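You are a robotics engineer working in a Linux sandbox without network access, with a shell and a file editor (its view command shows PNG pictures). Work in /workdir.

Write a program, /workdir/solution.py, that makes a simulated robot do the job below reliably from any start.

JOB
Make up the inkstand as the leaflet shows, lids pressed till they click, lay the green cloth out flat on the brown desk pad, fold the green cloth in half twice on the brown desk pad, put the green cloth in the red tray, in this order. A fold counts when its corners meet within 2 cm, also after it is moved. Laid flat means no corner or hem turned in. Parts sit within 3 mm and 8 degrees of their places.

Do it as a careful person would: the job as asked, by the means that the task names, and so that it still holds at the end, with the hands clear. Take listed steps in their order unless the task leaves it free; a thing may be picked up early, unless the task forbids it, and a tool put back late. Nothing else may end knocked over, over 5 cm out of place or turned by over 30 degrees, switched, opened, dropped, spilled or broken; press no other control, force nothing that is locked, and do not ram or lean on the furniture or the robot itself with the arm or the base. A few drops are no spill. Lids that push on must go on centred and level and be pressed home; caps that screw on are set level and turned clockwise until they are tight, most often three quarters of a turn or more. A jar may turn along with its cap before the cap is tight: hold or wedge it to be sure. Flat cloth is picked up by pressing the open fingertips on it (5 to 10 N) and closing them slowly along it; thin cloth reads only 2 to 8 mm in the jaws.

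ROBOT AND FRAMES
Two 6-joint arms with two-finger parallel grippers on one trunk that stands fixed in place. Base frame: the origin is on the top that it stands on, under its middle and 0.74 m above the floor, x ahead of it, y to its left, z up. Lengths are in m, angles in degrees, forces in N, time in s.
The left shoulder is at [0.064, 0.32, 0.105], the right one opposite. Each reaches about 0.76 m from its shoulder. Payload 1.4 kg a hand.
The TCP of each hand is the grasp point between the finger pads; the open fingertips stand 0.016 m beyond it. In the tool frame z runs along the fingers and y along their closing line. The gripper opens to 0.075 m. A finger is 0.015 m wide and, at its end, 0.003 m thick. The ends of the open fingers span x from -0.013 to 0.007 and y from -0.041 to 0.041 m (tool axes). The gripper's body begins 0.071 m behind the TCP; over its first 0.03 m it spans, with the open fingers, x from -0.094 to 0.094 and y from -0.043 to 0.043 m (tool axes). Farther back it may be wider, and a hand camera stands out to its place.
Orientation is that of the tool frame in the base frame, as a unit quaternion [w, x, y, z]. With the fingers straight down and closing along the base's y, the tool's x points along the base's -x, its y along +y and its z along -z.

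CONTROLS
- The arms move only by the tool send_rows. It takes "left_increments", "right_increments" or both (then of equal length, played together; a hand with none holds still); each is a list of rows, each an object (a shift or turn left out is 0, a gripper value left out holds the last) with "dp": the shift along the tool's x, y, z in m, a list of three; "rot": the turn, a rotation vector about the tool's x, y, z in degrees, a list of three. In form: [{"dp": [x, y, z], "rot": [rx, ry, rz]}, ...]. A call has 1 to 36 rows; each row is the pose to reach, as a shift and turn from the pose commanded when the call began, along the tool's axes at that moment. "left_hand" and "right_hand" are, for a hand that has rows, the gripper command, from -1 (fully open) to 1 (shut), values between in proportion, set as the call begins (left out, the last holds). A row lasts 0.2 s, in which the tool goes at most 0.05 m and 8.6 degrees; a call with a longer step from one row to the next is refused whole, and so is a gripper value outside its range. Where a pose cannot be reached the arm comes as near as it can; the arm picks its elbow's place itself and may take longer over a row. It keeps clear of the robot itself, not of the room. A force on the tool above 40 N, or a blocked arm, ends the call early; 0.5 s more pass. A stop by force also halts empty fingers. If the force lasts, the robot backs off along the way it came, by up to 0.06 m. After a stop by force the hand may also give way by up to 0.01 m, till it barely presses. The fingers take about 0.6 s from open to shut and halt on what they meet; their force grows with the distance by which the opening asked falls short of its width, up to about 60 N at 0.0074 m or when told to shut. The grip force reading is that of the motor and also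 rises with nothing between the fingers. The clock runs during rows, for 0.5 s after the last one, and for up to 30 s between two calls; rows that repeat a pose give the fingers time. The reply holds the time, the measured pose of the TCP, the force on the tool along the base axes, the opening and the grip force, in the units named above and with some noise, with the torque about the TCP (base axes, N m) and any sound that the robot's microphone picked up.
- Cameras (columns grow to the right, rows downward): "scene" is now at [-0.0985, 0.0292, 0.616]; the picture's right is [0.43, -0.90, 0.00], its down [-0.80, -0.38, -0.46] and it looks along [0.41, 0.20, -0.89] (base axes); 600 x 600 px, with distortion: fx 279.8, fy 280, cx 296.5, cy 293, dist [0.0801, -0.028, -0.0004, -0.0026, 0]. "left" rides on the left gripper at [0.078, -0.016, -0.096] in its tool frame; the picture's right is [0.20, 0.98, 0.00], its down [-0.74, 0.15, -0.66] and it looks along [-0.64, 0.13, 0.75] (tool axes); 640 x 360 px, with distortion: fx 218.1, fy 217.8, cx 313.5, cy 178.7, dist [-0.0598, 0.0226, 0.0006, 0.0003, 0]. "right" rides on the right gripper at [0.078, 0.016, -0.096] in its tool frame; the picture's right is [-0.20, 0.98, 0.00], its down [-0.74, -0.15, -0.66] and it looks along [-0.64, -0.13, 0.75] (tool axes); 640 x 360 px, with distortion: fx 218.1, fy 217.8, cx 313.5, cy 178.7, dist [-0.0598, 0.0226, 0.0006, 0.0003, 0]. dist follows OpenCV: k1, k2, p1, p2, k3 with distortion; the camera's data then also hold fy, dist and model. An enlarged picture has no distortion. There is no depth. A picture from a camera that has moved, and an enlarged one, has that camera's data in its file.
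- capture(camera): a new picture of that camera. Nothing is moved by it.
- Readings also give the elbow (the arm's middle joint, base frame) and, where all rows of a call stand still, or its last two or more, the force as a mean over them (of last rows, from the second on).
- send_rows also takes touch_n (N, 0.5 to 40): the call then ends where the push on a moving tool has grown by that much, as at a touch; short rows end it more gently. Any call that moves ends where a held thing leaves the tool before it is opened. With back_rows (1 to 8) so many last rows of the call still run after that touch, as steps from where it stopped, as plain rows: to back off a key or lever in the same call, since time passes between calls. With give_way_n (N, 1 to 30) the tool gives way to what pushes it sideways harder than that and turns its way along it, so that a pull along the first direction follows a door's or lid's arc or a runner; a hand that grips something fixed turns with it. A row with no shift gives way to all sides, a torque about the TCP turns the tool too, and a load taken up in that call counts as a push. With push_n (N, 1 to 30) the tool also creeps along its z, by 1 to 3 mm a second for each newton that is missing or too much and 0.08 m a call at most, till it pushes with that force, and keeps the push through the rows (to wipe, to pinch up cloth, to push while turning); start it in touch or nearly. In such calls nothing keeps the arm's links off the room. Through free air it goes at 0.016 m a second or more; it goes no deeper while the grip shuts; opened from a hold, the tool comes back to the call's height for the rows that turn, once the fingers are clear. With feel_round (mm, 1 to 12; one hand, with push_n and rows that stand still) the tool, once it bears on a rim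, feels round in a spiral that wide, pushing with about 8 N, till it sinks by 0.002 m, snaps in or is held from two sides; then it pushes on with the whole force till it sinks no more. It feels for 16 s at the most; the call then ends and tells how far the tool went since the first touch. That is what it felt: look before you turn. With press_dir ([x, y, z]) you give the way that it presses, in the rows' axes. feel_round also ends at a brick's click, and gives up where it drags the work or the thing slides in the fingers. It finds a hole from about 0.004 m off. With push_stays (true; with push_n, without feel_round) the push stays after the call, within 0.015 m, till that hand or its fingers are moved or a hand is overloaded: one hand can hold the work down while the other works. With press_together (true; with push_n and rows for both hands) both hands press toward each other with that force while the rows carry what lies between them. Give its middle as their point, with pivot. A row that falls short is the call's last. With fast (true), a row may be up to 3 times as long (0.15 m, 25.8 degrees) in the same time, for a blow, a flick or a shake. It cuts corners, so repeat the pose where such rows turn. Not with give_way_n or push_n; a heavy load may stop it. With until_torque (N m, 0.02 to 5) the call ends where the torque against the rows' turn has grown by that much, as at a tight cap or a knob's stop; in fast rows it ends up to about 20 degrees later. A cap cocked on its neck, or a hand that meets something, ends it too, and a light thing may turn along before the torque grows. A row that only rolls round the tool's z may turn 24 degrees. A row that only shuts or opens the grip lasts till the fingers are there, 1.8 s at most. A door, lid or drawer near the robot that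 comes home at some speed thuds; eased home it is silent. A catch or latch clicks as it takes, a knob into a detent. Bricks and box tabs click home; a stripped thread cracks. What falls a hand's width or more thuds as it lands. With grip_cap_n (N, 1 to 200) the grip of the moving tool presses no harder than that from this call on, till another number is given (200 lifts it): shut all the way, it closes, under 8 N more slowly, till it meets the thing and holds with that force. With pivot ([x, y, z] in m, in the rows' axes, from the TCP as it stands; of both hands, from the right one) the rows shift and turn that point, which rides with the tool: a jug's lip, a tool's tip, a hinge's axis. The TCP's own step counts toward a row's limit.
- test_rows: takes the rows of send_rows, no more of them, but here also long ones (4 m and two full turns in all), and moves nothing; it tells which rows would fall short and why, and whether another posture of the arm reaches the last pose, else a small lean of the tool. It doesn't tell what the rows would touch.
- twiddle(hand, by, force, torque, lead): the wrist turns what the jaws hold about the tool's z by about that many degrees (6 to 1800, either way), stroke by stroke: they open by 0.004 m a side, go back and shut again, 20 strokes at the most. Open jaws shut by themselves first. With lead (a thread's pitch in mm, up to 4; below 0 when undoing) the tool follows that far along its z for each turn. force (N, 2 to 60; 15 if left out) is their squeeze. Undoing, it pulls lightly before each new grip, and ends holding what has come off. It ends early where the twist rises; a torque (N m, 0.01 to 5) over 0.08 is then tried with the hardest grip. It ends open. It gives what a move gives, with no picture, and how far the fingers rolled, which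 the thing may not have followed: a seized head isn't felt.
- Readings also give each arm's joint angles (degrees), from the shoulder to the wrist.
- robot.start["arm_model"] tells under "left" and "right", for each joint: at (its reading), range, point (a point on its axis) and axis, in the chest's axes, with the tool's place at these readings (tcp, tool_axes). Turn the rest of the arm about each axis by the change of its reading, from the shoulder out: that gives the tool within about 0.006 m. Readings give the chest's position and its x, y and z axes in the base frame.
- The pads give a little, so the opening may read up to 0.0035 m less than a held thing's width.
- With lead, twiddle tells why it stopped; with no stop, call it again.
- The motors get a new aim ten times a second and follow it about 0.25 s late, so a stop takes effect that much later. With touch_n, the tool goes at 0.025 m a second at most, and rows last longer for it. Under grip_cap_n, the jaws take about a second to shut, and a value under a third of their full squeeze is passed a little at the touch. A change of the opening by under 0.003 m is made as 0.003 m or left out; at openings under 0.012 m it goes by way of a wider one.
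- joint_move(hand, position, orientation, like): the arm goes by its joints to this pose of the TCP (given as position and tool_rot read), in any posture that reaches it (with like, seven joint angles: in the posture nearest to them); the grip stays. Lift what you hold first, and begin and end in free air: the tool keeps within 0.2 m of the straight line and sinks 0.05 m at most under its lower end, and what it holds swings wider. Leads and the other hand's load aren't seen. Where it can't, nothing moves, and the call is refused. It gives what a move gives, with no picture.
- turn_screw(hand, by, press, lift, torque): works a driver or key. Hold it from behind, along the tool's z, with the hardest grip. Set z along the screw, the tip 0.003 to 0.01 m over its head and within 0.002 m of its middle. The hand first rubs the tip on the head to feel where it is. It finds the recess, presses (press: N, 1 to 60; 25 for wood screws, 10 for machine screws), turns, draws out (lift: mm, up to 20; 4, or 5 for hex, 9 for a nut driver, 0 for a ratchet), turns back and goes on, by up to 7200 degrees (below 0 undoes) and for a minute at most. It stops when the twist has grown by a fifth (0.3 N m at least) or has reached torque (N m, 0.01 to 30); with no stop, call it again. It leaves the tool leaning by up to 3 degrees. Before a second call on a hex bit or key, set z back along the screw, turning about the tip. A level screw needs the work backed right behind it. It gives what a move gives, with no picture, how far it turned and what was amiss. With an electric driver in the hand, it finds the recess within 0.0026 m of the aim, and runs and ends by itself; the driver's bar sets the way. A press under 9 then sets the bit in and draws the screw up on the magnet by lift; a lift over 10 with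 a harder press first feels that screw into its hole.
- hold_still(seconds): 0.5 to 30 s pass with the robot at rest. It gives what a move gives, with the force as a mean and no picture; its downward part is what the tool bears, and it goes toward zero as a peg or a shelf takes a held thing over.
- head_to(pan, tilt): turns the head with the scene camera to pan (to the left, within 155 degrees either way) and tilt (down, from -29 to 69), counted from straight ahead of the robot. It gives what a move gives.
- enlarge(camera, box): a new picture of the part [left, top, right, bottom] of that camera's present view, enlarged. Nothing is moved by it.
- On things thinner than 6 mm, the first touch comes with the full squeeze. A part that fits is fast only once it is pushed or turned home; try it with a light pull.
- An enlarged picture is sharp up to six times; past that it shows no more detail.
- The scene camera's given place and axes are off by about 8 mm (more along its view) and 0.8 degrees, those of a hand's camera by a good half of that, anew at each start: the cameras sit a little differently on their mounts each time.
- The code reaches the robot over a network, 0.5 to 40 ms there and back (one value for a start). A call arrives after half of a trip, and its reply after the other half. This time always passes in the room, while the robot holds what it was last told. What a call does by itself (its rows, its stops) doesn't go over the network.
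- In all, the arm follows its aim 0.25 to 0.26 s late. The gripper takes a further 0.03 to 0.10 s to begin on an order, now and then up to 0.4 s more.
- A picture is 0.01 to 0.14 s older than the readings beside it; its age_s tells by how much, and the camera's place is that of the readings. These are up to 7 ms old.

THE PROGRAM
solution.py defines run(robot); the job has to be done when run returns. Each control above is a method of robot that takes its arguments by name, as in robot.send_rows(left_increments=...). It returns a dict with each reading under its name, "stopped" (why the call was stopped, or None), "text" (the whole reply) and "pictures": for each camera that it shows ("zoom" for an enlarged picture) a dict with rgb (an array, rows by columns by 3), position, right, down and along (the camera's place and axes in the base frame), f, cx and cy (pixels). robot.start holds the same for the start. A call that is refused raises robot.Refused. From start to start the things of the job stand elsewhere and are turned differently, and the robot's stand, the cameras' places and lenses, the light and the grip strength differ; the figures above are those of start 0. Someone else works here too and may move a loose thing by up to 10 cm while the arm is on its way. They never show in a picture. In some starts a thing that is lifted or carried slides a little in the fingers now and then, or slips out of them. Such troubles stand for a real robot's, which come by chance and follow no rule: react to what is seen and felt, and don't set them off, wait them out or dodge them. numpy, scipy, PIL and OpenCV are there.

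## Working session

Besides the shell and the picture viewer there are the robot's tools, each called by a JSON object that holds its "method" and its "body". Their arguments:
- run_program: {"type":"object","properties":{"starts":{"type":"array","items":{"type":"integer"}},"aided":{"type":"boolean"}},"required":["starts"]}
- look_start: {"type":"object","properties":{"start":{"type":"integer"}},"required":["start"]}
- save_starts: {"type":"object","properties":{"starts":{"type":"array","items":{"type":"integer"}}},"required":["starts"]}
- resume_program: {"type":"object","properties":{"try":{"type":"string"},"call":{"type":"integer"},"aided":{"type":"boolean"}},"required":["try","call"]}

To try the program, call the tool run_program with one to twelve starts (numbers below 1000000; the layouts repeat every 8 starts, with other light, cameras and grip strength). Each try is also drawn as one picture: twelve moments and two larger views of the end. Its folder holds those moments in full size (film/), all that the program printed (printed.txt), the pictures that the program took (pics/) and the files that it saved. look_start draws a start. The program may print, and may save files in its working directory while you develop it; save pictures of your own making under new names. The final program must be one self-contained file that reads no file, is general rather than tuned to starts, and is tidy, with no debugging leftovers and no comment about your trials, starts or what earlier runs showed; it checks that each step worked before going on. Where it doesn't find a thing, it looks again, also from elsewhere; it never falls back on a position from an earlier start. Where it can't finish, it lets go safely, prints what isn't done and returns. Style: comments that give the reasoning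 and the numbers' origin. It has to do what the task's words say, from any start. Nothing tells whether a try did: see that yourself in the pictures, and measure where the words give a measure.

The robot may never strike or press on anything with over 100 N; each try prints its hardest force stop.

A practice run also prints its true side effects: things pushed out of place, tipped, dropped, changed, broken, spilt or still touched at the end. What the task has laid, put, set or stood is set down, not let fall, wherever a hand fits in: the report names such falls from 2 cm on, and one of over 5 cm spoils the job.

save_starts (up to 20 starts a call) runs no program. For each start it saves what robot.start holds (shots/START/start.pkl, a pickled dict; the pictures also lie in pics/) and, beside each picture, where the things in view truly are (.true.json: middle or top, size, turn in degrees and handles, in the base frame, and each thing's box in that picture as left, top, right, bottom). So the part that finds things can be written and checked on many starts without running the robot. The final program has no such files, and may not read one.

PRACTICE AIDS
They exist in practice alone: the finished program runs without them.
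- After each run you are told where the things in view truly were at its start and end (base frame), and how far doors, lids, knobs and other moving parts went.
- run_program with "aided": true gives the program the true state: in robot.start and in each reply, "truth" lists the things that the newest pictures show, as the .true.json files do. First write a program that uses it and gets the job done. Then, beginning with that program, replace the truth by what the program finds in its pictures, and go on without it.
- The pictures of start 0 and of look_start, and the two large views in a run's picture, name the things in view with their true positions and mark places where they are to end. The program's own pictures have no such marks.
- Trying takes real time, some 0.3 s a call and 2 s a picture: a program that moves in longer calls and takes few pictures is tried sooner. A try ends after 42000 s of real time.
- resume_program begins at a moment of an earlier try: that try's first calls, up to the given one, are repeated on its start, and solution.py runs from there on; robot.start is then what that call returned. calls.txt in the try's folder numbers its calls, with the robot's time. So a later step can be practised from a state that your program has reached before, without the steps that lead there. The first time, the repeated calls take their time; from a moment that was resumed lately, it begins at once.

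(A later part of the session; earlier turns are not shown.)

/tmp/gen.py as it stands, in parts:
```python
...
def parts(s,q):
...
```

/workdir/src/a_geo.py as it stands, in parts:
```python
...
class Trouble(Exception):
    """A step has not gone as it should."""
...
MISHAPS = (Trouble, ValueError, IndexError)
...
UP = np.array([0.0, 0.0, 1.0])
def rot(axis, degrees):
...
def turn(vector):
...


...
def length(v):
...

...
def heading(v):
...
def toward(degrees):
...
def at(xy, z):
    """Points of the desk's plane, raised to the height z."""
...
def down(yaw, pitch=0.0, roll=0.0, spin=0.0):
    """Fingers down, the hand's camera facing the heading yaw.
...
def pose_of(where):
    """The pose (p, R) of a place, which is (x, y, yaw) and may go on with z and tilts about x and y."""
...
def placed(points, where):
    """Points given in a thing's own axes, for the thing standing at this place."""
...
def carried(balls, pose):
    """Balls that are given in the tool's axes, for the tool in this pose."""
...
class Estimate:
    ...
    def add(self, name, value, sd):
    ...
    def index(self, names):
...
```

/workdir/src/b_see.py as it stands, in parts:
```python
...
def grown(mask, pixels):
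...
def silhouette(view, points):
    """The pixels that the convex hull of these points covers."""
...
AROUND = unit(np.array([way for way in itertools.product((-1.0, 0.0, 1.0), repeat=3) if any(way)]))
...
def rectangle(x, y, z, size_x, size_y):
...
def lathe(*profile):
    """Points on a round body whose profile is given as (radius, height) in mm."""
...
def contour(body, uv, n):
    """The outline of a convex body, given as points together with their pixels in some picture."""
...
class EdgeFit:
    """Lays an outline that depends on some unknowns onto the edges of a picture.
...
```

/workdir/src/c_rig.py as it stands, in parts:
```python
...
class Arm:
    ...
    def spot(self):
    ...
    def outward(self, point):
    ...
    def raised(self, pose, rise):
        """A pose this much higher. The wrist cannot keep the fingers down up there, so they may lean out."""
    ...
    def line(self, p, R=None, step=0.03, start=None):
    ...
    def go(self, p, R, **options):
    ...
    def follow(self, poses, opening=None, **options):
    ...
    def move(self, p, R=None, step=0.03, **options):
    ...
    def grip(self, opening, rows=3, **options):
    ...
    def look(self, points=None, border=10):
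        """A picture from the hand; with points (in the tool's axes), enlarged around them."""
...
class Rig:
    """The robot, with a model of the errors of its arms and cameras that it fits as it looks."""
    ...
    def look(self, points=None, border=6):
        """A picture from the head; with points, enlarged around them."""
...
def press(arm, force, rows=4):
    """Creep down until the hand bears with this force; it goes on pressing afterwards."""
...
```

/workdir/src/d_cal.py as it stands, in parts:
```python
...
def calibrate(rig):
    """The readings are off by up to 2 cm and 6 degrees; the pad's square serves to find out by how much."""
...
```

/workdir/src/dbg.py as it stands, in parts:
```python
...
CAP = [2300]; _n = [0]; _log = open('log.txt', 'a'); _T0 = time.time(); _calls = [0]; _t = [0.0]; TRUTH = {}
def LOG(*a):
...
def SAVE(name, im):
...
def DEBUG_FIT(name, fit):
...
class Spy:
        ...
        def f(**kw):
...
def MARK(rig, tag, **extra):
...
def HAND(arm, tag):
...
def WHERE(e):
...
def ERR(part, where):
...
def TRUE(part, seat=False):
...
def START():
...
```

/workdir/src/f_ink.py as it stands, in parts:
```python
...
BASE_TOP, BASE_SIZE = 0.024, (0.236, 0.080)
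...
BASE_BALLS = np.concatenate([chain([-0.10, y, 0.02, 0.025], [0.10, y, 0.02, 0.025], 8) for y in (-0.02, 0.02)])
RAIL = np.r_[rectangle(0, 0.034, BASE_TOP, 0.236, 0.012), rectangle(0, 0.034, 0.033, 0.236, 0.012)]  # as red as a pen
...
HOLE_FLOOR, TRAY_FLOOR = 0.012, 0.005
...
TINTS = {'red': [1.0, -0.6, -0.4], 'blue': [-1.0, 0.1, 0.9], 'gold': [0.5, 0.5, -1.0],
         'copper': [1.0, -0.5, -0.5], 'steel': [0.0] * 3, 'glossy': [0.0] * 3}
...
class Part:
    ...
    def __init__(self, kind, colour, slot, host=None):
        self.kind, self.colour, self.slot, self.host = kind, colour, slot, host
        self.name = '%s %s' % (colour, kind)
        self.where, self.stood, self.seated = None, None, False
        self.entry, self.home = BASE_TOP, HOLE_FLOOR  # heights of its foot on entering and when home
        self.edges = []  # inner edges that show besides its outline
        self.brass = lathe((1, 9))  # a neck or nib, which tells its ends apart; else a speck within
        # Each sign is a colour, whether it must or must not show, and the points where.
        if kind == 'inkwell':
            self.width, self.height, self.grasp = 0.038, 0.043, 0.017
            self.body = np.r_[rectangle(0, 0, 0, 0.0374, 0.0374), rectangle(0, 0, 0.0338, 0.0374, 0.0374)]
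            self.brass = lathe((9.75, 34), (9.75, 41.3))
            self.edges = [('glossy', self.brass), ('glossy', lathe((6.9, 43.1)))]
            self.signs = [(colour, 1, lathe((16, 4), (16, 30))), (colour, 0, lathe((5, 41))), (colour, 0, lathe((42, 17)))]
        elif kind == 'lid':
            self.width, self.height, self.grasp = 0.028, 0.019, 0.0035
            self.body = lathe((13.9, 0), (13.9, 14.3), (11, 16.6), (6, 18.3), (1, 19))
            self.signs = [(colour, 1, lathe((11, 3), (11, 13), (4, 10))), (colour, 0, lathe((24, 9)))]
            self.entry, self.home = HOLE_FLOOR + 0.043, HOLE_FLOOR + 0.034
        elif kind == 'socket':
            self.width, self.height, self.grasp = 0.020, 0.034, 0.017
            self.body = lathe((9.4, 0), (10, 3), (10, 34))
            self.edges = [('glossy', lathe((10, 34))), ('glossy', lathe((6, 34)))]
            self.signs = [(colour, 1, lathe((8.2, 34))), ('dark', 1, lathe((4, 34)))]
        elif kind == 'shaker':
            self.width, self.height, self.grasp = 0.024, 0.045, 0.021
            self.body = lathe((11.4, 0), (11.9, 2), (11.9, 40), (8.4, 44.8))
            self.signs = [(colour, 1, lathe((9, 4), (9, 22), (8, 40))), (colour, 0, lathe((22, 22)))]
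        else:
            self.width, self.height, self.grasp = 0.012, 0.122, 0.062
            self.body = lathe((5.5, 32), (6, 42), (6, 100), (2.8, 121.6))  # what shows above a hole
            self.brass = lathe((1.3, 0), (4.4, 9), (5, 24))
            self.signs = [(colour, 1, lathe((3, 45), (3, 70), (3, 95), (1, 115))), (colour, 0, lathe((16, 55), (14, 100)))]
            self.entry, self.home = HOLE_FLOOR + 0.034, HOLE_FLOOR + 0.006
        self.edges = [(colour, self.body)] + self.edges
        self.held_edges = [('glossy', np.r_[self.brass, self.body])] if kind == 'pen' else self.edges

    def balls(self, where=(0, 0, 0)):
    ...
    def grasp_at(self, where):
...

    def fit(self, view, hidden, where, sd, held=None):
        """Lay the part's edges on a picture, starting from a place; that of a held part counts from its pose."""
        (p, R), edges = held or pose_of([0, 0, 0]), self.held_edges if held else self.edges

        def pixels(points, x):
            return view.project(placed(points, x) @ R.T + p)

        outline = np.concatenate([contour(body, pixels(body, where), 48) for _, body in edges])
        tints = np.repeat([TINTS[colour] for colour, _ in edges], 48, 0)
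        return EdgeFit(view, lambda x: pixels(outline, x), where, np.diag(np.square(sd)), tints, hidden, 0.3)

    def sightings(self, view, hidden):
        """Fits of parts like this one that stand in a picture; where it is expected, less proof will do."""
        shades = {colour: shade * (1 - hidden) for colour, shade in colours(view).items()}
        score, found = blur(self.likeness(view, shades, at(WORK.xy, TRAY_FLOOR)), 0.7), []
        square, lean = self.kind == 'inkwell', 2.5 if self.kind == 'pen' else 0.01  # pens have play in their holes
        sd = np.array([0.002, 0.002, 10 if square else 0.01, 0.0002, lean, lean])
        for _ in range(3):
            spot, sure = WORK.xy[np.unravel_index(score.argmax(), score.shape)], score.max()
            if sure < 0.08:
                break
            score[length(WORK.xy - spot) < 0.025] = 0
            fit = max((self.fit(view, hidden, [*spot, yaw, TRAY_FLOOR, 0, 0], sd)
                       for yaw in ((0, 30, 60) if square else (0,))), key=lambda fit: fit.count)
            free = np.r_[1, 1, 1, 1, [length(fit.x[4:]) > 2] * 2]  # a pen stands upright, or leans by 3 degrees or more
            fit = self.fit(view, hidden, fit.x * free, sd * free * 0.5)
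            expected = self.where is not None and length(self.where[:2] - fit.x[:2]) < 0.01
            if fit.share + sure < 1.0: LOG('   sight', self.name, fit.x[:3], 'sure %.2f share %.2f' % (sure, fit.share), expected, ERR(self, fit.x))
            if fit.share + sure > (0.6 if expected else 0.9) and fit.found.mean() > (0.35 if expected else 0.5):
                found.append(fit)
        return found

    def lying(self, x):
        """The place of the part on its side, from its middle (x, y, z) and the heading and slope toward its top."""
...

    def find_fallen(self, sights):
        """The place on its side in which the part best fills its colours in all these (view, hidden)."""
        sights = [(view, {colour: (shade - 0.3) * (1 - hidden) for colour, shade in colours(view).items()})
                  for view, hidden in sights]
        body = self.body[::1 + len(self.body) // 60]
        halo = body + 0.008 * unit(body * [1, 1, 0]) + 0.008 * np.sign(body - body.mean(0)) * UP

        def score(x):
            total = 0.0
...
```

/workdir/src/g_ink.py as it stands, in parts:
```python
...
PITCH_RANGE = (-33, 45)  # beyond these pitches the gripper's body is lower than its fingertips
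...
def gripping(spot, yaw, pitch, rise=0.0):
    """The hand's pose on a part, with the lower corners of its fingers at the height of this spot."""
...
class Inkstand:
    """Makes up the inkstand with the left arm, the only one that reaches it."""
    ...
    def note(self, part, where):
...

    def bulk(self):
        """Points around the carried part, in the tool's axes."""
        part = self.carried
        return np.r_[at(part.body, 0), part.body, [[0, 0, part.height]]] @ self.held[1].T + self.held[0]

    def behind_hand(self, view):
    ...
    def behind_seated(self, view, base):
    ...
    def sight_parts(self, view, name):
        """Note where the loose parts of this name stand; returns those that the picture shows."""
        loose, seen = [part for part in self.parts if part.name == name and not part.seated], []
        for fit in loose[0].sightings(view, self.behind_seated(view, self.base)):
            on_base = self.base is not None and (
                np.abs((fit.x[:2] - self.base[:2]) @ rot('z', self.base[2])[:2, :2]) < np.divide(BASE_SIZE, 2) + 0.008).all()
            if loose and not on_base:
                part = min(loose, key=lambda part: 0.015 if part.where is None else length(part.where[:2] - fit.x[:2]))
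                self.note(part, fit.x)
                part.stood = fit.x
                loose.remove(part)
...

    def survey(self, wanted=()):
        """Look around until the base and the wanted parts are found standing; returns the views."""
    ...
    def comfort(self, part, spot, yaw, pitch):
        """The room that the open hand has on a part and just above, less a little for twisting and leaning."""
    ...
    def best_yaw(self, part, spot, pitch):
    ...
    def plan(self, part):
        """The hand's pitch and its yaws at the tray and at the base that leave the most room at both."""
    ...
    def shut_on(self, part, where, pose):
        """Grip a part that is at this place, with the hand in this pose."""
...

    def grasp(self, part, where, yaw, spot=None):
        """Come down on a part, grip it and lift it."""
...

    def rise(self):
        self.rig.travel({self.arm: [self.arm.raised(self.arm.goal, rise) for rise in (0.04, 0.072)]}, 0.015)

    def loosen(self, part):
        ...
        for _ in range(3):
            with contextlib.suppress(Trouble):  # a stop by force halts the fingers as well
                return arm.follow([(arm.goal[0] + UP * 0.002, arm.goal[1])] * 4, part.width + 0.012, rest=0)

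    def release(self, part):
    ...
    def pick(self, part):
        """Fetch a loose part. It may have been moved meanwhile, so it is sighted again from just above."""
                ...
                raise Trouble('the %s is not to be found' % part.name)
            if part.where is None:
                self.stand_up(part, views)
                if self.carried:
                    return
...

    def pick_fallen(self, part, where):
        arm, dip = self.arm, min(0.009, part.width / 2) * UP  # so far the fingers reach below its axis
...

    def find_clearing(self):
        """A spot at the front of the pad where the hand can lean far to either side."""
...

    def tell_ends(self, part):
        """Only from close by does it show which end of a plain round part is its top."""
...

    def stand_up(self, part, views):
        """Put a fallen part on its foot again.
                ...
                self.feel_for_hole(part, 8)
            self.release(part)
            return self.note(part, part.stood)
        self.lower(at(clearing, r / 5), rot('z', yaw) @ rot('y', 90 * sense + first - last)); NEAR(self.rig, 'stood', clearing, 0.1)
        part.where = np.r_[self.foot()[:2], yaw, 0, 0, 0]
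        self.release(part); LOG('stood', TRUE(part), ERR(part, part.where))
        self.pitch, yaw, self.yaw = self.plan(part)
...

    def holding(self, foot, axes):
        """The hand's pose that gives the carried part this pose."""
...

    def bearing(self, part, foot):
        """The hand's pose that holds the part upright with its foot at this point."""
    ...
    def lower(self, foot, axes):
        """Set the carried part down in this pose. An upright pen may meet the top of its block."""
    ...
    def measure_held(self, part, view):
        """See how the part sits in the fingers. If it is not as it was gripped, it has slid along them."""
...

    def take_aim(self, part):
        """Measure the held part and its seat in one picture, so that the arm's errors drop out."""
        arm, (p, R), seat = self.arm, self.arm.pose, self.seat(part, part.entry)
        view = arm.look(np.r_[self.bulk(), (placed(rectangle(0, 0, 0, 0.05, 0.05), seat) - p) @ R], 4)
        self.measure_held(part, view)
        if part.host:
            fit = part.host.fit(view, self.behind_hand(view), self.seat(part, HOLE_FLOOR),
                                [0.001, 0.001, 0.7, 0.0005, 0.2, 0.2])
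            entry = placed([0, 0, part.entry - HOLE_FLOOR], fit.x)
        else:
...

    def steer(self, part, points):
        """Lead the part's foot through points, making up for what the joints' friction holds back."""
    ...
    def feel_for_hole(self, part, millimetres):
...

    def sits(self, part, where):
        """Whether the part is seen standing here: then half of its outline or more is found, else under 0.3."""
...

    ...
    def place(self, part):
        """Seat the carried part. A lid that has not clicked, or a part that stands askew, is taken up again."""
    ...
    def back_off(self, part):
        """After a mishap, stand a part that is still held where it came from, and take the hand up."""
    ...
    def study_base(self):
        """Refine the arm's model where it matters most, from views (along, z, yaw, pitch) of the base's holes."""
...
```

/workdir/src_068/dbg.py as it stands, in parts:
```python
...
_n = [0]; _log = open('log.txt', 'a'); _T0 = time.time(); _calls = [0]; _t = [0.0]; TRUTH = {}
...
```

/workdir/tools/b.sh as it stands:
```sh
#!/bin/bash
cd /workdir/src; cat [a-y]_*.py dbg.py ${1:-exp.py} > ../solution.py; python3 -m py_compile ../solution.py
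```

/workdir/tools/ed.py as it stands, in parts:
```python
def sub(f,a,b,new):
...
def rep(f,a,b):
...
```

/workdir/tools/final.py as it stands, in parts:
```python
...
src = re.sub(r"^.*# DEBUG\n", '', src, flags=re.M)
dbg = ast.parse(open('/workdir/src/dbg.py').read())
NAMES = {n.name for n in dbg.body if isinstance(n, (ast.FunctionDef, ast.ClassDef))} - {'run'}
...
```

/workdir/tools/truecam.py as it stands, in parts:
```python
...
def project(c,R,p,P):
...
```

View /workdir/pics/m.png

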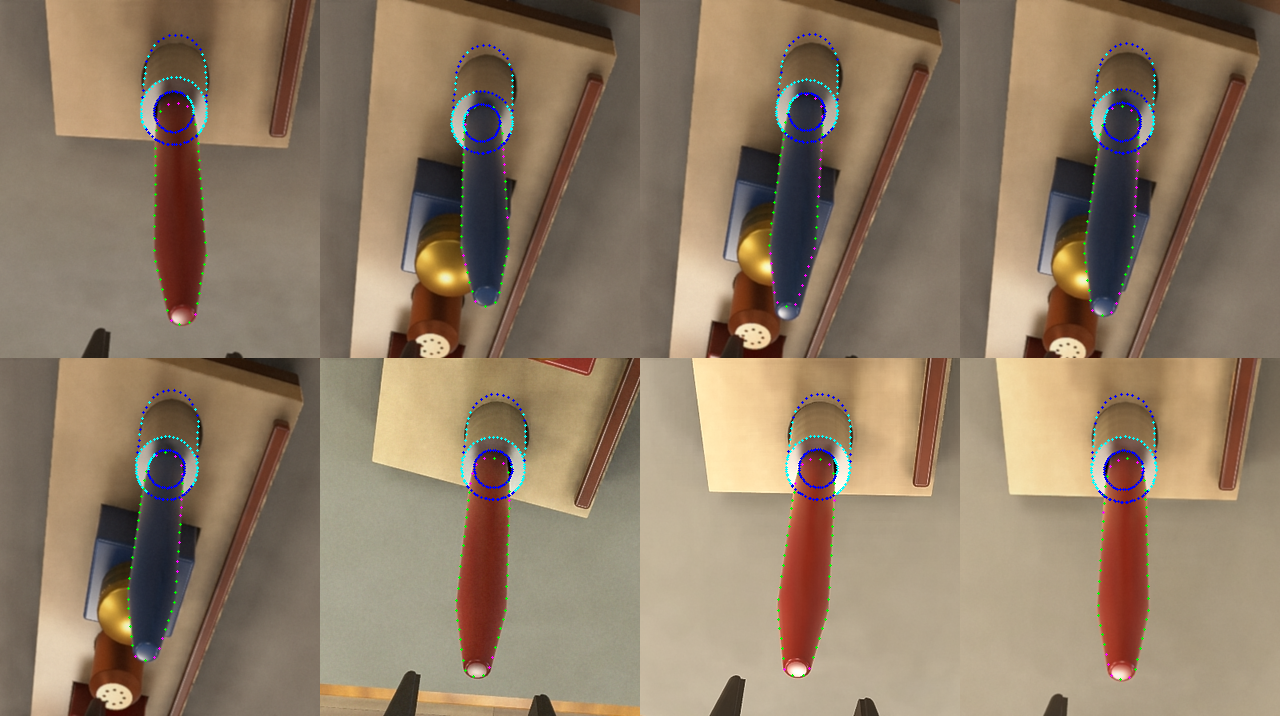

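```bash
cd /workdir && cp -r src src_112 && python3 - <<'E'
exec(open('tools/ed.py').read())
F, G = 'f_ink.py', 'g_ink.py'
rep(F, "self.where, self.stood, self.seated = None, None, False", "self.where, self.stood, self.seated, self.upset = None, None, False, False")
rep(F, "        self.edges = []  # inner edges that show besides its outline\n", "        self.on_top, self.beneath = [], []  # inner edges that show besides its outline, from either end\n")
rep(F, "self.edges = [('glossy', self.brass), ('glossy', lathe((6.9, 43.1)))]", "self.on_top = [self.brass, lathe((6.9, 43.1))]")
rep(F, "(6, 18.3), (1, 19))\n", "(6, 18.3), (1, 19))\n            self.beneath = [lathe((13.9, 0)), lathe((10.4, 0))]\n")
rep(F, "self.edges = [('glossy', lathe((10, 34))), ('glossy', lathe((6, 34)))]", "self.on_top, self.beneath = [lathe((10, 34)), lathe((6, 34))], [lathe((9.4, 0))]")
rep(F, "(11.9, 40), (8.4, 44.8))\n", "(11.9, 40), (8.4, 44.8))\n            self.beneath = [lathe((11.4, 0))]\n")
rep(F, "(6, 100), (2.8, 121.6))", "(6, 100), (3.1, 122))")
rep(F, """        self.edges = [(colour, self.body)] + self.edges
        self.held_edges = [('glossy', np.r_[self.brass, self.body])] if kind == 'pen' else self.edges
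""", "")
sub(F, "    def fit(self, view", "    def sightings", '''    def fit(self, view, hidden, where, sd, frame=None):
        """Lay the part's edges on a picture, starting from a place, which may count from a frame (p, R).

        A pen with a frame is in the hand or among the other parts, where any change of colour is taken for its edge.
        """
        (p, R), (foot, axes) = frame or pose_of([0, 0, 0]), pose_of(where)
        eye = ((view.p - p) @ R - foot) @ axes[:, 2]
        inner = self.on_top if eye > self.height else self.beneath if eye < 0 else []
        edges = [(self.colour, self.body)] + [('glossy', edge) for edge in inner]
        if frame and self.kind == 'pen':
            edges = [('glossy', np.r_[self.brass, self.body])]

        def pixels(points, x):
            return view.project(placed(points, x) @ R.T + p)

        outline = np.concatenate([contour(body, pixels(body, where), 48) for _, body in edges])
        tints = np.repeat([TINTS[colour] for colour, _ in edges], 48, 0)
        return EdgeFit(view, lambda x: pixels(outline, x), where, np.diag(np.square(sd)), tints, hidden, 0.3)

''')
rep(F, "    def find_fallen(self, sights):", '''    def examine(self, view, hidden, spot):
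        """The part's place on this spot: on its foot, on its head or on its side, whichever fits a close view best."""
        guesses = [np.r_[spot[:2], 0, spot[2], 0, 0], np.r_[spot[:2], 0, spot[2] + self.height, 0, 180]]
        guesses += [self.lying(np.r_[spot + self.width / 2 * UP, way, 0]) for way in range(0, 360, 15)]
        fits = [self.fit(view, hidden, guess, [0.004, 0.004, 0.01, 0.002, 3, 3]) for guess in guesses]
        for fit in sorted(fits, key=lambda fit: -fit.clarity)[:1]: DEBUG_FIT('examine', fit); LOG('examine', [round(f.clarity) for f in fits], fit.x, TRUE(self)); DUMP('exam', view, hidden=hidden > 0, spot=spot, kind=(self.kind, self.colour), truth=TRUE(self))
        return max(fits, key=lambda fit: fit.clarity).x

    def find_fallen(self, sights):''')
rep(G, '''            on_base = self.base is not None and (
                np.abs((fit.x[:2] - self.base[:2]) @ rot('z', self.base[2])[:2, :2]) < np.divide(BASE_SIZE, 2) + 0.008).all()
            if loose and not on_base:
''', '''            if loose and not (self.base is not None and self.over_base(fit.x, 0.008)):
''')
rep(G, "    def bulk(self):", '''    def over_base(self, spot, margin):
        offset = at(spot[:2] - self.base[:2], 0) @ rot('z', self.base[2])
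        return (np.abs(offset[:2]) < np.divide(BASE_SIZE, 2) + margin).all()

    def bulk(self):''')
sub(G, "    def grasp(self, part", "    def rise(self)", '''    def seize(self, part, where, yaw, spot=None):
        """Come down on a part and grip it."""
        arm, pose = self.arm, gripping(part.grasp_at(where) if spot is None else spot, yaw, self.pitch)
        above = arm.line(pose[0] + 0.03 * UP, pose[1], 0.015)
        arm.follow(above + arm.line(*pose, 0.005, above[-1]))
        self.shut_on(part, where, pose)

    def grasp(self, part, where, yaw, spot=None):
        self.seize(part, where, yaw, spot)
        self.rise()

''')
rep(G, '''            if part.where is None:
                self.stand_up(part, views)
''', '''            if part.where is None or (part.upset and part.beneath):
                self.recover(part, views)
''')
sub(G, "    def pick_fallen", "    def find_clearing", '''    def hover(self, part, where):
        """Bring the hand over a part in any pose; returns the yaw and the spot at which it has most room to grip."""
        arm, (foot, axes) = self.arm, pose_of(where)
        if abs(axes[2, 2]) > 0.7:
            spots, yaws = [foot + (part.grasp - part.height * (axes[2, 2] < 0)) * UP], range(0, 360, 20)
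        else:
            dip = min(0.009, part.width / 2) * UP  # so far the fingers reach below its axis
            spots = foot - dip + np.outer(np.arange(0.25 * part.height + 0.004, 0.75 * part.height, 0.01), axes[:, 2])
            yaws = heading(axes[:, 2]) + np.array([0, 180])
        if spots[0][2] < BASE_TOP - 0.008:
            self.rig.obstacles['base'] = carried(BASE_BALLS, pose_of(self.base)) - [0, 0, 0.02, 0]
        options = [(self.comfort(part, *each), *each) for each in itertools.product(spots, yaws, range(-20, 31, 10))]
        room, spot, yaw, self.pitch = max(options, key=lambda option: option[0])
        self.rig.obstacles.pop('base', None); LOG('hover', room, spot, yaw, self.pitch)
        if room < -0.5:
            raise Trouble('the hand cannot get at the %s' % part.name)
        arm.go(*arm.raised(gripping(spot, yaw, self.pitch), 0.072), opening=part.width + 0.016)
        return yaw, spot

    def close_view(self, points, border):
        p, R = self.arm.pose
        return self.arm.look((points - p) @ R, border)

    def recover(self, part, views):
        """Take up a part that has fallen, whichever way it has come to rest; a pen is stood in its hole again."""
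        arm, where = self.arm, part.where
        if where is None:
            where = part.find_fallen([(view, np.maximum(self.behind_seated(view, self.base),
                                                        silhouette(view, placed(RAIL, self.base)))) for view in views])
        if part.beneath:  # from afar, a short round part looks much the same in all poses
            self.hover(part, where)
            middle = placed([0, 0, part.height / 2], where)
            view = self.close_view(middle + 0.03 * AROUND, 0)
            floor = BASE_TOP if self.over_base(middle, 0) else TRAY_FLOOR / 2
            where = part.examine(view, self.behind_seated(view, self.base), at(middle, floor))
        if length(where[4:]) > 45:
            clearing = self.find_clearing()
            self.grasp(part, where, *self.hover(part, where))
            where = self.stand_up(part, clearing, length(where[4:]) > 135)
        self.note(part, where)
        if part.kind != 'pen':
            self.pitch, yaw, self.yaw = self.plan(part)
            arm.go(*arm.raised(gripping(part.grasp_at(where), yaw, self.pitch), 0.072), opening=part.width + 0.022)
            self.grasp(part, where, yaw)

''')
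sub(G, "    def tell_ends", "    def holding", '''    def stand_up(self, part, clearing, on_head):
        """Put the carried part on its foot again; returns its place.

        It is laid on the clearing, where the fingers shift round it to one end of their range of pitch. Leaning to
        the other end, they turn it by a quarter but for 12 degrees, which it makes up by itself when it is set down.
        """
        arm, r = self.arm, part.width / 2
        yaw, sense, lack = arm.outward(clearing) + 85, -1 if self.held[1][0, 2] > 0 else 1, 0
        first, last = PITCH_RANGE[::sense]
        # Its tilt, the heights of its foot and of the fingers, and how far they stay back, clear of the desk after the turn.
        stages = [(180, part.height, part.grasp, 0.003), (90, r, max(0.0, r - 0.01), max(0.016, 0.7 * part.height - r / 2))]
        for tilt, height, low, back in stages[0 if on_head else 1:]:
            where = np.r_[clearing[:2] - sense * back * toward(yaw), yaw, height, tilt * sense * toward(yaw + 90)]
            foot, axes = pose_of(where)
            self.lower(foot + r / 5 * UP, axes @ rot('y', lack))
            self.loosen(part)
            pose, lack = gripping(at(clearing, low), yaw, first), 90 * sense + first - last
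            arm.move(*pose, 0.005, free=False); HAND(arm, 'regrip')
            self.shut_on(part, where, pose)
            self.rise()
        if part.kind == 'pen':
            return self.stand_in_hole(part, first + 90 * sense)
        self.lower(at(clearing, r / 5), rot('z', yaw) @ rot('y', lack))
        where = np.r_[self.foot()[:2], yaw, 0, 0, 0]
        self.release(part); SAVE('stood', arm.look().rgb); LOG('stood', TRUE(part), ERR(part, where))
        return where

    def stand_in_hole(self, pen, pitch):
        """Stand a pen in the hole that it came from, whose mouth is 30 mm above the desk."""
        arm, hole = self.arm, placed([0, 0, 0.014], pen.stood)
        self.measure_held(pen, arm.look(self.bulk(), 8))
        self.yaw = self.best_yaw(pen, at(hole, 0.087), pitch)
        arm.go(*arm.raised(self.bearing(pen, at(hole, 0)), 0.075))
        self.steer(pen, at([hole] * 3, [0.048, 0.042, 0.037]))
        press(arm, 4)
        arm.look(); LOG('in hole', self.foot(), hole, TRUE(pen))
        if self.foot()[2] > 0.02:
            self.feel_for_hole(pen, 6)
        if self.foot()[2] > 0.02:
            raise Trouble('the %s does not find its hole' % pen.name)
        self.release(pen)
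        return pen.stood

''')
rep(G, '''        arm, (p, R), seat = self.arm, self.arm.pose, self.seat(part, part.entry)
        view = arm.look(np.r_[self.bulk(), (placed(rectangle(0, 0, 0, 0.05, 0.05), seat) - p) @ R], 4)
        self.measure_held(part, view)
        if part.host:
            fit = part.host.fit(view, self.behind_hand(view), self.seat(part, HOLE_FLOOR),
                                [0.001, 0.001, 0.7, 0.0005, 0.2, 0.2])
''', '''        (p, R), seat = self.arm.pose, self.seat(part, part.entry)
        view = self.close_view(np.r_[self.bulk() @ R.T + p, placed(rectangle(0, 0, 0, 0.05, 0.05), seat)], 4)
        self.measure_held(part, view)
        if part.host:
            fit = self.fit_host(part, view, self.behind_hand(view))
''')
rep(G, "    def take_aim(self, part):", '''    def fit_host(self, part, view, hidden):
        return part.host.fit(view, hidden, self.seat(part, HOLE_FLOOR), [0.001, 0.001, 0.7, 0.0005, 0.2, 0.2])

    def take_aim(self, part):''')
rep(G, "    def sits(self, part, where):", '''    def straighten(self, pen):
        """A pen stands upright in its socket or leans on the rim by 3 to 5 degrees, its middle up to 4 mm aside."""
        for _ in range(3):
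            seat = self.seat(pen, pen.home)
            view = self.close_view(placed(lathe((12, -6), (10, 122)), seat), 6)
            socket = self.fit_host(pen, view, grown(silhouette(view, placed(pen.body, seat)), 6).astype(np.float32))
            foot = placed([0, 0, pen.home - HOLE_FLOOR], socket.x)
            hidden = np.maximum(self.behind_hand(view), silhouette(view, placed(pen.host.body, socket.x)))
            fit = pen.fit(view, hidden, np.zeros(6), [0.0002, 0.0002, 1, 0.0002, 2.5, 2.5], (foot, np.eye(3)))
            LOG('LEAN', pen.colour, '%.1f share %.2f %.2f' % (length(fit.x[4:]), socket.share, fit.share), (np.degrees(pose_of(fit.x)[1][:, 2] @ rot('z', self.yaw)))[:2].round(1), TRUE(pen, True))
            if length(fit.x[4:]) < 1.7 or min(socket.share, fit.share) < 0.45:
                return
            with contextlib.suppress(Trouble):
                self.seize(pen, fit.x + np.r_[foot[:2], 0, foot[2], 0, 0], self.yaw)
                self.steer(pen, [foot + 0.002 * UP, foot + 0.001 * UP, foot])
            self.release(pen)

    def sits(self, part, where):''')
rep(G, '''                self.release(part)
                part.seated = self.sits(part, where)
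''', '''                self.release(part)
                if part.kind == 'pen':
                    self.straighten(part)
                part.seated = self.sits(part, where)
''')
rep(G, '''                    with contextlib.suppress(Trouble):
                        self.back_off(part)
''', '''                    part.upset = True
                    with contextlib.suppress(Trouble):
                        self.back_off(part)
''')
open('src/dbg.py', 'a').write('''def DUMP(tag, view, **more):
    vd = dict(view.__dict__); vd['rgb'] = view.rgb.astype(np.uint8)
    pickle.dump(dict(view=vd, **more), open('%s%03d.pkl' % (tag, _n[0]), 'wb'))
''')
E
cat > src/exp_drop.txt <<'E'
_over = Inkstand.come_over; DROPPED = set()
def come_over(self, part):
    rng = np.random.default_rng(START() * 10 + self.parts.index(part))
    if part not in DROPPED and part.kind != 'inkwell' and (part.kind != 'pen' or rng.random() < 0.5):
        DROPPED.add(part); arm = self.arm
        way = arm.way(*arm.raised(self.bearing(part, at(self.seat(part, 0), 0)), 0.08)); k = int(rng.random() ** 2 * len(way) * 0.8)
        if k: arm.follow(way[:k])
        LOG('DROP', part.name, k, len(way)); arm.follow(way[k:k + 2], part.width + 0.006); arm.grip(0.0)
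        raise Trouble('dropped')
    return _over(self, part)
Inkstand.come_over = come_over
def main(robot):
    rig = Rig(Spy(robot)); calibrate(rig); I = Inkstand(rig); CAP[0] = 1500
    I.survey(I.parts); del rig.obstacles['parts tray']; I.study_base()
    for part in I.parts:
        if part.host and not part.host.seated: continue
        for k in range(4):
            try:
                I.pick(part); I.place(part); LOG('RESULT', part.name, 'ok', k); break
            except MISHAPS as trouble:
                SAVE('trouble', I.arm.look().rgb); MARK(rig, 'ink%d' % _calls[0], ink=([(p.where, p.seated, p.stood) for p in I.parts], I.base))
                LOG('TROUBLE', trouble, WHERE(trouble), I.arm.width, TRUE(part)); part.upset = True
                with contextlib.suppress(Trouble): I.back_off(part)
        else: LOG('RESULT', part.name, 'FAILED')
E
tools/b.sh exp_drop.txt; grep -n "DEBUG\|SAVE\|NEAR" tools/final.py | head -5; python3 tools/final.py /tmp/fin.py
```

```text
7:src = re.sub(r"^.*# DEBUG\n", '', src, flags=re.M)
unused globals []
unused methods ['on_level', 'swing']
unused attributes ['force', 'tool']
2632 lines; 8 over 130; longest 136
semicolon 2002 wishes gives each arm's (point, R); the turns are kept small and near to those before.
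```

{"method": "run_program", "body": {"starts": [86,87,88,89,90,91], "aided": true}}

```text
start 86: the program ran to its end; ended at 776 s after 433 calls; force stops 0; side effects: none; picture: runs/113_start86/film.png
truly, at the start (base frame, m): inkstand base middle [0.123, 0.567, 0.015], turned 90.0 degrees; inkwell middle [0.281, 0.623, 0.027], turned 93.0 degrees; pen socket middle [0.371, 0.512, 0.022], turned 88.0 degrees; desk pen middle [0.348, 0.461, 0.066], turned 88.0 degrees; inkwell middle [0.353, 0.621, 0.027], turned 84.0 degrees; pen socket middle [0.256, 0.515, 0.022], turned 88.0 degrees; desk pen middle [0.276, 0.463, 0.066], turned 88.0 degrees; sand shaker middle [0.314, 0.513, 0.028], turned 88.0 degrees; inkwell lid middle [0.351, 0.561, 0.015], turned 88.0 degrees; inkwell lid middle [0.279, 0.563, 0.015], turned 88.0 degrees; green cloth middle [0.185, 0.217, 0.025], its own corners [[0.276, 0.157, 0.006], [0.256, 0.236, 0.001], [0.128, 0.3, 0.001], [0.152, 0.144, 0.001]], 18% lying open; brown desk pad top [0.2, 0.215, 0.0], turned 90.0 degrees; red tray inside top [0.269, -0.143, 0.005], turned 74.0 degrees; inkstand parts tray middle [0.315, 0.547, 0.019], turned 88.0 degrees; red tray middle [0.269, -0.143, 0.011], turned 74.0 degrees; inkstand leaflet middle [-0.158, 0.525, 0.133], turned 80.0 degrees
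truly, at the end (base frame, m): inkstand base middle [0.108, 0.658, 0.015], turned 90.0 degrees; inkwell middle [0.109, 0.61, 0.034], turned 90.0 degrees; pen socket middle [0.109, 0.757, 0.029], turned 94.0 degrees; desk pen middle [0.348, 0.46, 0.066], turned 89.0 degrees; inkwell middle [0.108, 0.706, 0.034], turned 90.0 degrees; desk pen middle [0.109, 0.757, 0.079], turned -106.0 degrees; sand shaker middle [0.109, 0.658, 0.035], turned -148.0 degrees; inkwell lid middle [0.109, 0.61, 0.056], turned 125.0 degrees; inkwell lid middle [0.108, 0.706, 0.056], turned 128.0 degrees; green cloth middle [0.185, 0.217, 0.025], its own corners [[0.276, 0.157, 0.006], [0.256, 0.236, 0.001], [0.128, 0.3, 0.001], [0.152, 0.144, 0.001]], 18% lying open; brown desk pad top [0.2, 0.215, 0.0], turned 90.0 degrees; red tray inside top [0.269, -0.143, 0.005], turned 74.0 degrees; red tray middle [0.269, -0.143, 0.011], turned 74.0 degrees; inkstand parts tray middle [0.312, 0.548, 0.019], turned 89.0 degrees; inkstand leaflet middle [-0.158, 0.525, 0.133], turned 80.0 degrees

start 87: the program ran to its end; ended at 934 s after 518 calls; force stops 0; side effects: ink lid0 on the floor; picture: runs/113_start87/film.png
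truly, at the start (base frame, m): inkstand base middle [0.102, 0.561, 0.015], turned 79.0 degrees; inkwell middle [0.264, 0.61, 0.027], turned 95.0 degrees; pen socket middle [0.358, 0.501, 0.022], turned 90.0 degrees; desk pen middle [0.336, 0.45, 0.066], turned 90.0 degrees; inkwell middle [0.336, 0.61, 0.027], turned 86.0 degrees; pen socket middle [0.242, 0.501, 0.022], turned 90.0 degrees; desk pen middle [0.264, 0.45, 0.066], turned 90.0 degrees; sand shaker middle [0.3, 0.501, 0.028], turned 90.0 degrees; inkwell lid middle [0.336, 0.55, 0.015], turned 90.0 degrees; inkwell lid middle [0.264, 0.55, 0.015], turned 90.0 degrees; green cloth middle [0.185, 0.217, 0.025], its own corners [[0.276, 0.157, 0.006], [0.256, 0.236, 0.001], [0.128, 0.3, 0.001], [0.152, 0.144, 0.001]], 18% lying open; brown desk pad top [0.2, 0.215, 0.0], turned 90.0 degrees; red tray inside top [0.303, -0.144, 0.005], turned 93.0 degrees; red tray middle [0.303, -0.144, 0.011], turned 93.0 degrees; inkstand parts tray middle [0.3, 0.535, 0.019], turned 90.0 degrees; inkstand leaflet middle [-0.151, 0.446, 0.133], turned 94.0 degrees
truly, at the end (base frame, m): inkstand base middle [0.102, 0.561, 0.015], turned 79.0 degrees; inkwell middle [0.094, 0.515, 0.034], turned 79.0 degrees; pen socket middle [0.121, 0.658, 0.029], turned 145.0 degrees; desk pen middle [0.084, 0.465, 0.079], turned -49.0 degrees; inkwell middle [0.111, 0.609, 0.034], turned 79.0 degrees; pen socket middle [0.083, 0.465, 0.029], turned 125.0 degrees; desk pen middle [0.322, 0.184, 0.006], turned -18.0 degrees; sand shaker middle [0.103, 0.562, 0.035], turned 135.0 degrees; inkwell lid middle [0.111, 0.609, 0.056], turned -1.0 degrees; green cloth middle [0.185, 0.217, 0.025], its own corners [[0.276, 0.157, 0.006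], [0.256, 0.236, 0.001], [0.128, 0.3, 0.001], [0.152, 0.144, 0.001]], 18% lying open; brown desk pad top [0.2, 0.215, 0.0], turned 90.0 degrees; red tray inside top [0.303, -0.144, 0.005], turned 93.0 degrees; red tray middle [0.303, -0.144, 0.011], turned 93.0 degrees; inkstand leaflet middle [-0.151, 0.446, 0.133], turned 94.0 degrees; inkstand parts tray middle [0.305, 0.538, 0.019], turned 91.0 degrees

start 88: the program ran to its end; ended at 646 s after 370 calls; force stops 0; side effects: none; picture: runs/113_start88/film.png
truly, at the start (base frame, m): inkstand base middle [0.11, 0.538, 0.015], turned 94.0 degrees; inkwell middle [0.278, 0.631, 0.027], turned 97.0 degrees; pen socket middle [0.375, 0.525, 0.022], turned 92.0 degrees; desk pen middle [0.355, 0.474, 0.066], turned 92.0 degrees; inkwell middle [0.35, 0.634, 0.027], turned 88.0 degrees; pen socket middle [0.259, 0.522, 0.022], turned 92.0 degrees; desk pen middle [0.283, 0.471, 0.066], turned 92.0 degrees; sand shaker middle [0.317, 0.524, 0.028], turned 92.0 degrees; inkwell lid middle [0.351, 0.574, 0.015], turned 92.0 degrees; inkwell lid middle [0.279, 0.571, 0.015], turned 92.0 degrees; green cloth middle [0.185, 0.217, 0.025], its own corners [[0.276, 0.157, 0.006], [0.256, 0.236, 0.001], [0.128, 0.3, 0.001], [0.152, 0.144, 0.001]], 18% lying open; brown desk pad top [0.2, 0.215, 0.0], turned 90.0 degrees; red tray inside top [0.235, -0.137, 0.005], turned 90.0 degrees; inkstand leaflet middle [-0.139, 0.569, 0.133], turned 78.0 degrees; red tray middle [0.235, -0.137, 0.011], turned 90.0 degrees; inkstand parts tray middle [0.316, 0.558, 0.019], turned 92.0 degrees
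truly, at the end (base frame, m): inkstand base middle [0.11, 0.538, 0.015], turned 94.0 degrees; inkwell middle [0.113, 0.49, 0.034], turned 93.0 degrees; pen socket middle [0.105, 0.636, 0.029], turned 162.0 degrees; desk pen middle [0.355, 0.474, 0.066], turned 92.0 degrees; inkwell middle [0.108, 0.586, 0.034], turned 94.0 degrees; pen socket middle [0.202, 0.465, 0.01], turned 67.0 degrees; desk pen middle [0.106, 0.636, 0.079], turned 136.0 degrees; sand shaker middle [0.111, 0.538, 0.035], turned 122.0 degrees; inkwell lid middle [0.108, 0.586, 0.056], turned 159.0 degrees; inkwell lid middle [0.352, 0.171, 0.01], turned 118.0 degrees; green cloth middle [0.185, 0.217, 0.025], its own corners [[0.276, 0.157, 0.006], [0.256, 0.236, 0.001], [0.128, 0.3, 0.001], [0.152, 0.144, 0.001]], 18% lying open; brown desk pad top [0.2, 0.215, 0.0], turned 90.0 degrees; red tray inside top [0.235, -0.137, 0.005], turned 90.0 degrees; red tray middle [0.235, -0.137, 0.011], turned 90.0 degrees; inkstand leaflet middle [-0.139, 0.569, 0.133], turned 78.0 degrees; inkstand parts tray middle [0.316, 0.558, 0.019], turned 92.0 degrees

start 89: the program ran to its end; ended at 714 s after 402 calls; force stops 0; side effects: none; picture: runs/113_start89/film.png
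truly, at the start (base frame, m): inkstand base middle [0.113, 0.559, 0.015], turned 86.0 degrees; inkwell middle [0.294, 0.633, 0.027], turned 88.0 degrees; pen socket middle [0.374, 0.513, 0.022], turned 83.0 degrees; desk pen middle [0.346, 0.465, 0.066], turned 83.0 degrees; inkwell middle [0.366, 0.624, 0.027], turned 79.0 degrees; pen socket middle [0.26, 0.527, 0.022], turned 83.0 degrees; desk pen middle [0.273, 0.477, 0.066], turned 82.0 degrees; sand shaker middle [0.317, 0.52, 0.028], turned 83.0 degrees; inkwell lid middle [0.358, 0.564, 0.015], turned 83.0 degrees; inkwell lid middle [0.287, 0.573, 0.015], turned 83.0 degrees; green cloth middle [0.185, 0.217, 0.025], its own corners [[0.276, 0.157, 0.006], [0.256, 0.236, 0.001], [0.128, 0.3, 0.001], [0.152, 0.144, 0.001]], 18% lying open; brown desk pad top [0.2, 0.215, 0.0], turned 90.0 degrees; red tray inside top [0.264, -0.156, 0.005], turned 95.0 degrees; red tray middle [0.264, -0.156, 0.011], turned 95.0 degrees; inkstand parts tray middle [0.321, 0.554, 0.019], turned 83.0 degrees; inkstand leaflet middle [-0.153, 0.447, 0.133], turned 82.0 degrees
truly, at the end (base frame, m): inkstand base middle [0.113, 0.559, 0.015], turned 86.0 degrees; inkwell middle [0.11, 0.511, 0.034], turned 86.0 degrees; pen socket middle [0.119, 0.657, 0.029], turned 130.0 degrees; desk pen middle [0.343, 0.464, 0.066], turned 83.0 degrees; inkwell middle [0.116, 0.606, 0.034], turned 86.0 degrees; pen socket middle [0.257, 0.522, 0.015], turned 81.0 degrees; desk pen middle [0.12, 0.659, 0.079], turned 126.0 degrees; sand shaker middle [0.113, 0.558, 0.035], turned 111.0 degrees; inkwell lid middle [0.116, 0.606, 0.056], turned -139.0 degrees; inkwell lid middle [0.373, 0.207, 0.01], turned 164.0 degrees; green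 cloth middle [0.185, 0.217, 0.025], its own corners [[0.276, 0.157, 0.006], [0.256, 0.236, 0.001], [0.128, 0.3, 0.001], [0.152, 0.144, 0.001]], 18% lying open; brown desk pad top [0.2, 0.215, 0.0], turned 90.0 degrees; red tray inside top [0.264, -0.156, 0.005], turned 95.0 degrees; red tray middle [0.264, -0.156, 0.011], turned 95.0 degrees; inkstand parts tray middle [0.321, 0.553, 0.019], turned 81.0 degrees; inkstand leaflet middle [-0.153, 0.447, 0.133], turned 82.0 degrees

start 90: the program ran to its end; ended at 609 s after 341 calls; force stops 0; side effects: none; picture: runs/113_start90/film.png
truly, at the start (base frame, m): inkstand base middle [0.108, 0.549, 0.015], turned 91.0 degrees; inkwell middle [0.267, 0.623, 0.027], turned 97.0 degrees; pen socket middle [0.364, 0.516, 0.022], turned 92.0 degrees; desk pen middle [0.344, 0.465, 0.066], turned 92.0 degrees; inkwell middle [0.339, 0.625, 0.027], turned 88.0 degrees; pen socket middle [0.249, 0.513, 0.022], turned 92.0 degrees; desk pen middle [0.272, 0.463, 0.066], turned 92.0 degrees; sand shaker middle [0.307, 0.515, 0.028], turned 92.0 degrees; inkwell lid middle [0.341, 0.565, 0.015], turned 92.0 degrees; inkwell lid middle [0.269, 0.563, 0.015], turned 92.0 degrees; green cloth middle [0.185, 0.217, 0.025], its own corners [[0.276, 0.157, 0.006], [0.256, 0.236, 0.001], [0.128, 0.3, 0.001], [0.152, 0.144, 0.001]], 18% lying open; brown desk pad top [0.2, 0.215, 0.0], turned 90.0 degrees; red tray inside top [0.275, -0.128, 0.005], turned 69.0 degrees; red tray middle [0.275, -0.128, 0.011], turned 69.0 degrees; inkstand leaflet middle [-0.145, 0.495, 0.133], turned 89.0 degrees; inkstand parts tray middle [0.306, 0.549, 0.019], turned 92.0 degrees
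truly, at the end (base frame, m): inkstand base middle [0.108, 0.549, 0.015], turned 91.0 degrees; inkwell middle [0.11, 0.5, 0.034], turned 91.0 degrees; pen socket middle [0.107, 0.647, 0.029], turned 55.0 degrees; desk pen middle [0.344, 0.465, 0.066], turned 92.0 degrees; inkwell middle [0.107, 0.597, 0.034], turned 92.0 degrees; desk pen middle [0.107, 0.648, 0.079], turned 135.0 degrees; sand shaker middle [0.109, 0.549, 0.035], turned 111.0 degrees; inkwell lid middle [0.107, 0.597, 0.056], turned 127.0 degrees; green cloth middle [0.185, 0.217, 0.025], its own corners [[0.276, 0.157, 0.006], [0.256, 0.236, 0.001], [0.128, 0.3, 0.001], [0.152, 0.144, 0.001]], 18% lying open; brown desk pad top [0.2, 0.215, 0.0], turned 90.0 degrees; red tray inside top [0.275, -0.128, 0.005], turned 69.0 degrees; red tray middle [0.275, -0.128, 0.011], turned 69.0 degrees; inkstand parts tray middle [0.306, 0.549, 0.019], turned 92.0 degrees; inkstand leaflet middle [-0.145, 0.495, 0.133], turned 89.0 degrees

start 91: the program ran to its end; ended at 1156 s after 632 calls; force stops 2, the hardest at 54 N; side effects: none; picture: runs/113_start91/film.png
truly, at the start (base frame, m): inkstand base middle [0.092, 0.551, 0.015], turned 105.0 degrees; inkwell middle [0.281, 0.644, 0.027], turned 92.0 degrees; pen socket middle [0.368, 0.53, 0.022], turned 87.0 degrees; desk pen middle [0.344, 0.481, 0.066], turned 87.0 degrees; inkwell middle [0.353, 0.64, 0.027], turned 83.0 degrees; pen socket middle [0.253, 0.537, 0.022], turned 87.0 degrees; desk pen middle [0.27, 0.487, 0.066], turned 87.0 degrees; sand shaker middle [0.311, 0.534, 0.028], turned 87.0 degrees; inkwell lid middle [0.349, 0.581, 0.015], turned 87.0 degrees; inkwell lid middle [0.278, 0.584,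 0.015], turned 87.0 degrees; green cloth middle [0.185, 0.217, 0.025], its own corners [[0.276, 0.157, 0.006], [0.256, 0.236, 0.001], [0.128, 0.3, 0.001], [0.152, 0.144, 0.001]], 18% lying open; brown desk pad top [0.2, 0.215, 0.0], turned 90.0 degrees; red tray inside top [0.245, -0.132, 0.005], turned 84.0 degrees; inkstand parts tray middle [0.313, 0.568, 0.019], turned 87.0 degrees; red tray middle [0.245, -0.132, 0.011], turned 84.0 degrees; inkstand leaflet middle [-0.14, 0.514, 0.133], turned 88.0 degrees
truly, at the end (base frame, m): inkstand base middle [0.092, 0.551, 0.015], turned 105.0 degrees; inkwell middle [0.105, 0.504, 0.034], turned 105.0 degrees; pen socket middle [0.068, 0.645, 0.029], turned 122.0 degrees; desk pen middle [0.119, 0.457, 0.079], turned 116.0 degrees; inkwell middle [0.08, 0.596, 0.034], turned 105.0 degrees; pen socket middle [0.118, 0.456, 0.029], turned 110.0 degrees; desk pen middle [0.283, 0.438, 0.016], turned -10.0 degrees; sand shaker middle [0.092, 0.55, 0.035], turned 165.0 degrees; inkwell lid middle [0.08, 0.596, 0.056], turned 117.0 degrees; inkwell lid middle [0.348, 0.263, 0.01], turned -146.0 degrees; green cloth middle [0.185, 0.217, 0.025], its own corners [[0.276, 0.157, 0.006], [0.256, 0.236, 0.001], [0.128, 0.3, 0.001], [0.152, 0.144, 0.001]], 18% lying open; brown desk pad top [0.2, 0.215, 0.0], turned 90.0 degrees; red tray inside top [0.245, -0.132, 0.005], turned 84.0 degrees; red tray middle [0.245, -0.132, 0.011], turned 84.0 degrees; inkstand leaflet middle [-0.14, 0.514, 0.133], turned 88.0 degrees; inkstand parts tray middle [0.352, 0.511, 0.019], turned 86.0 degrees
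```

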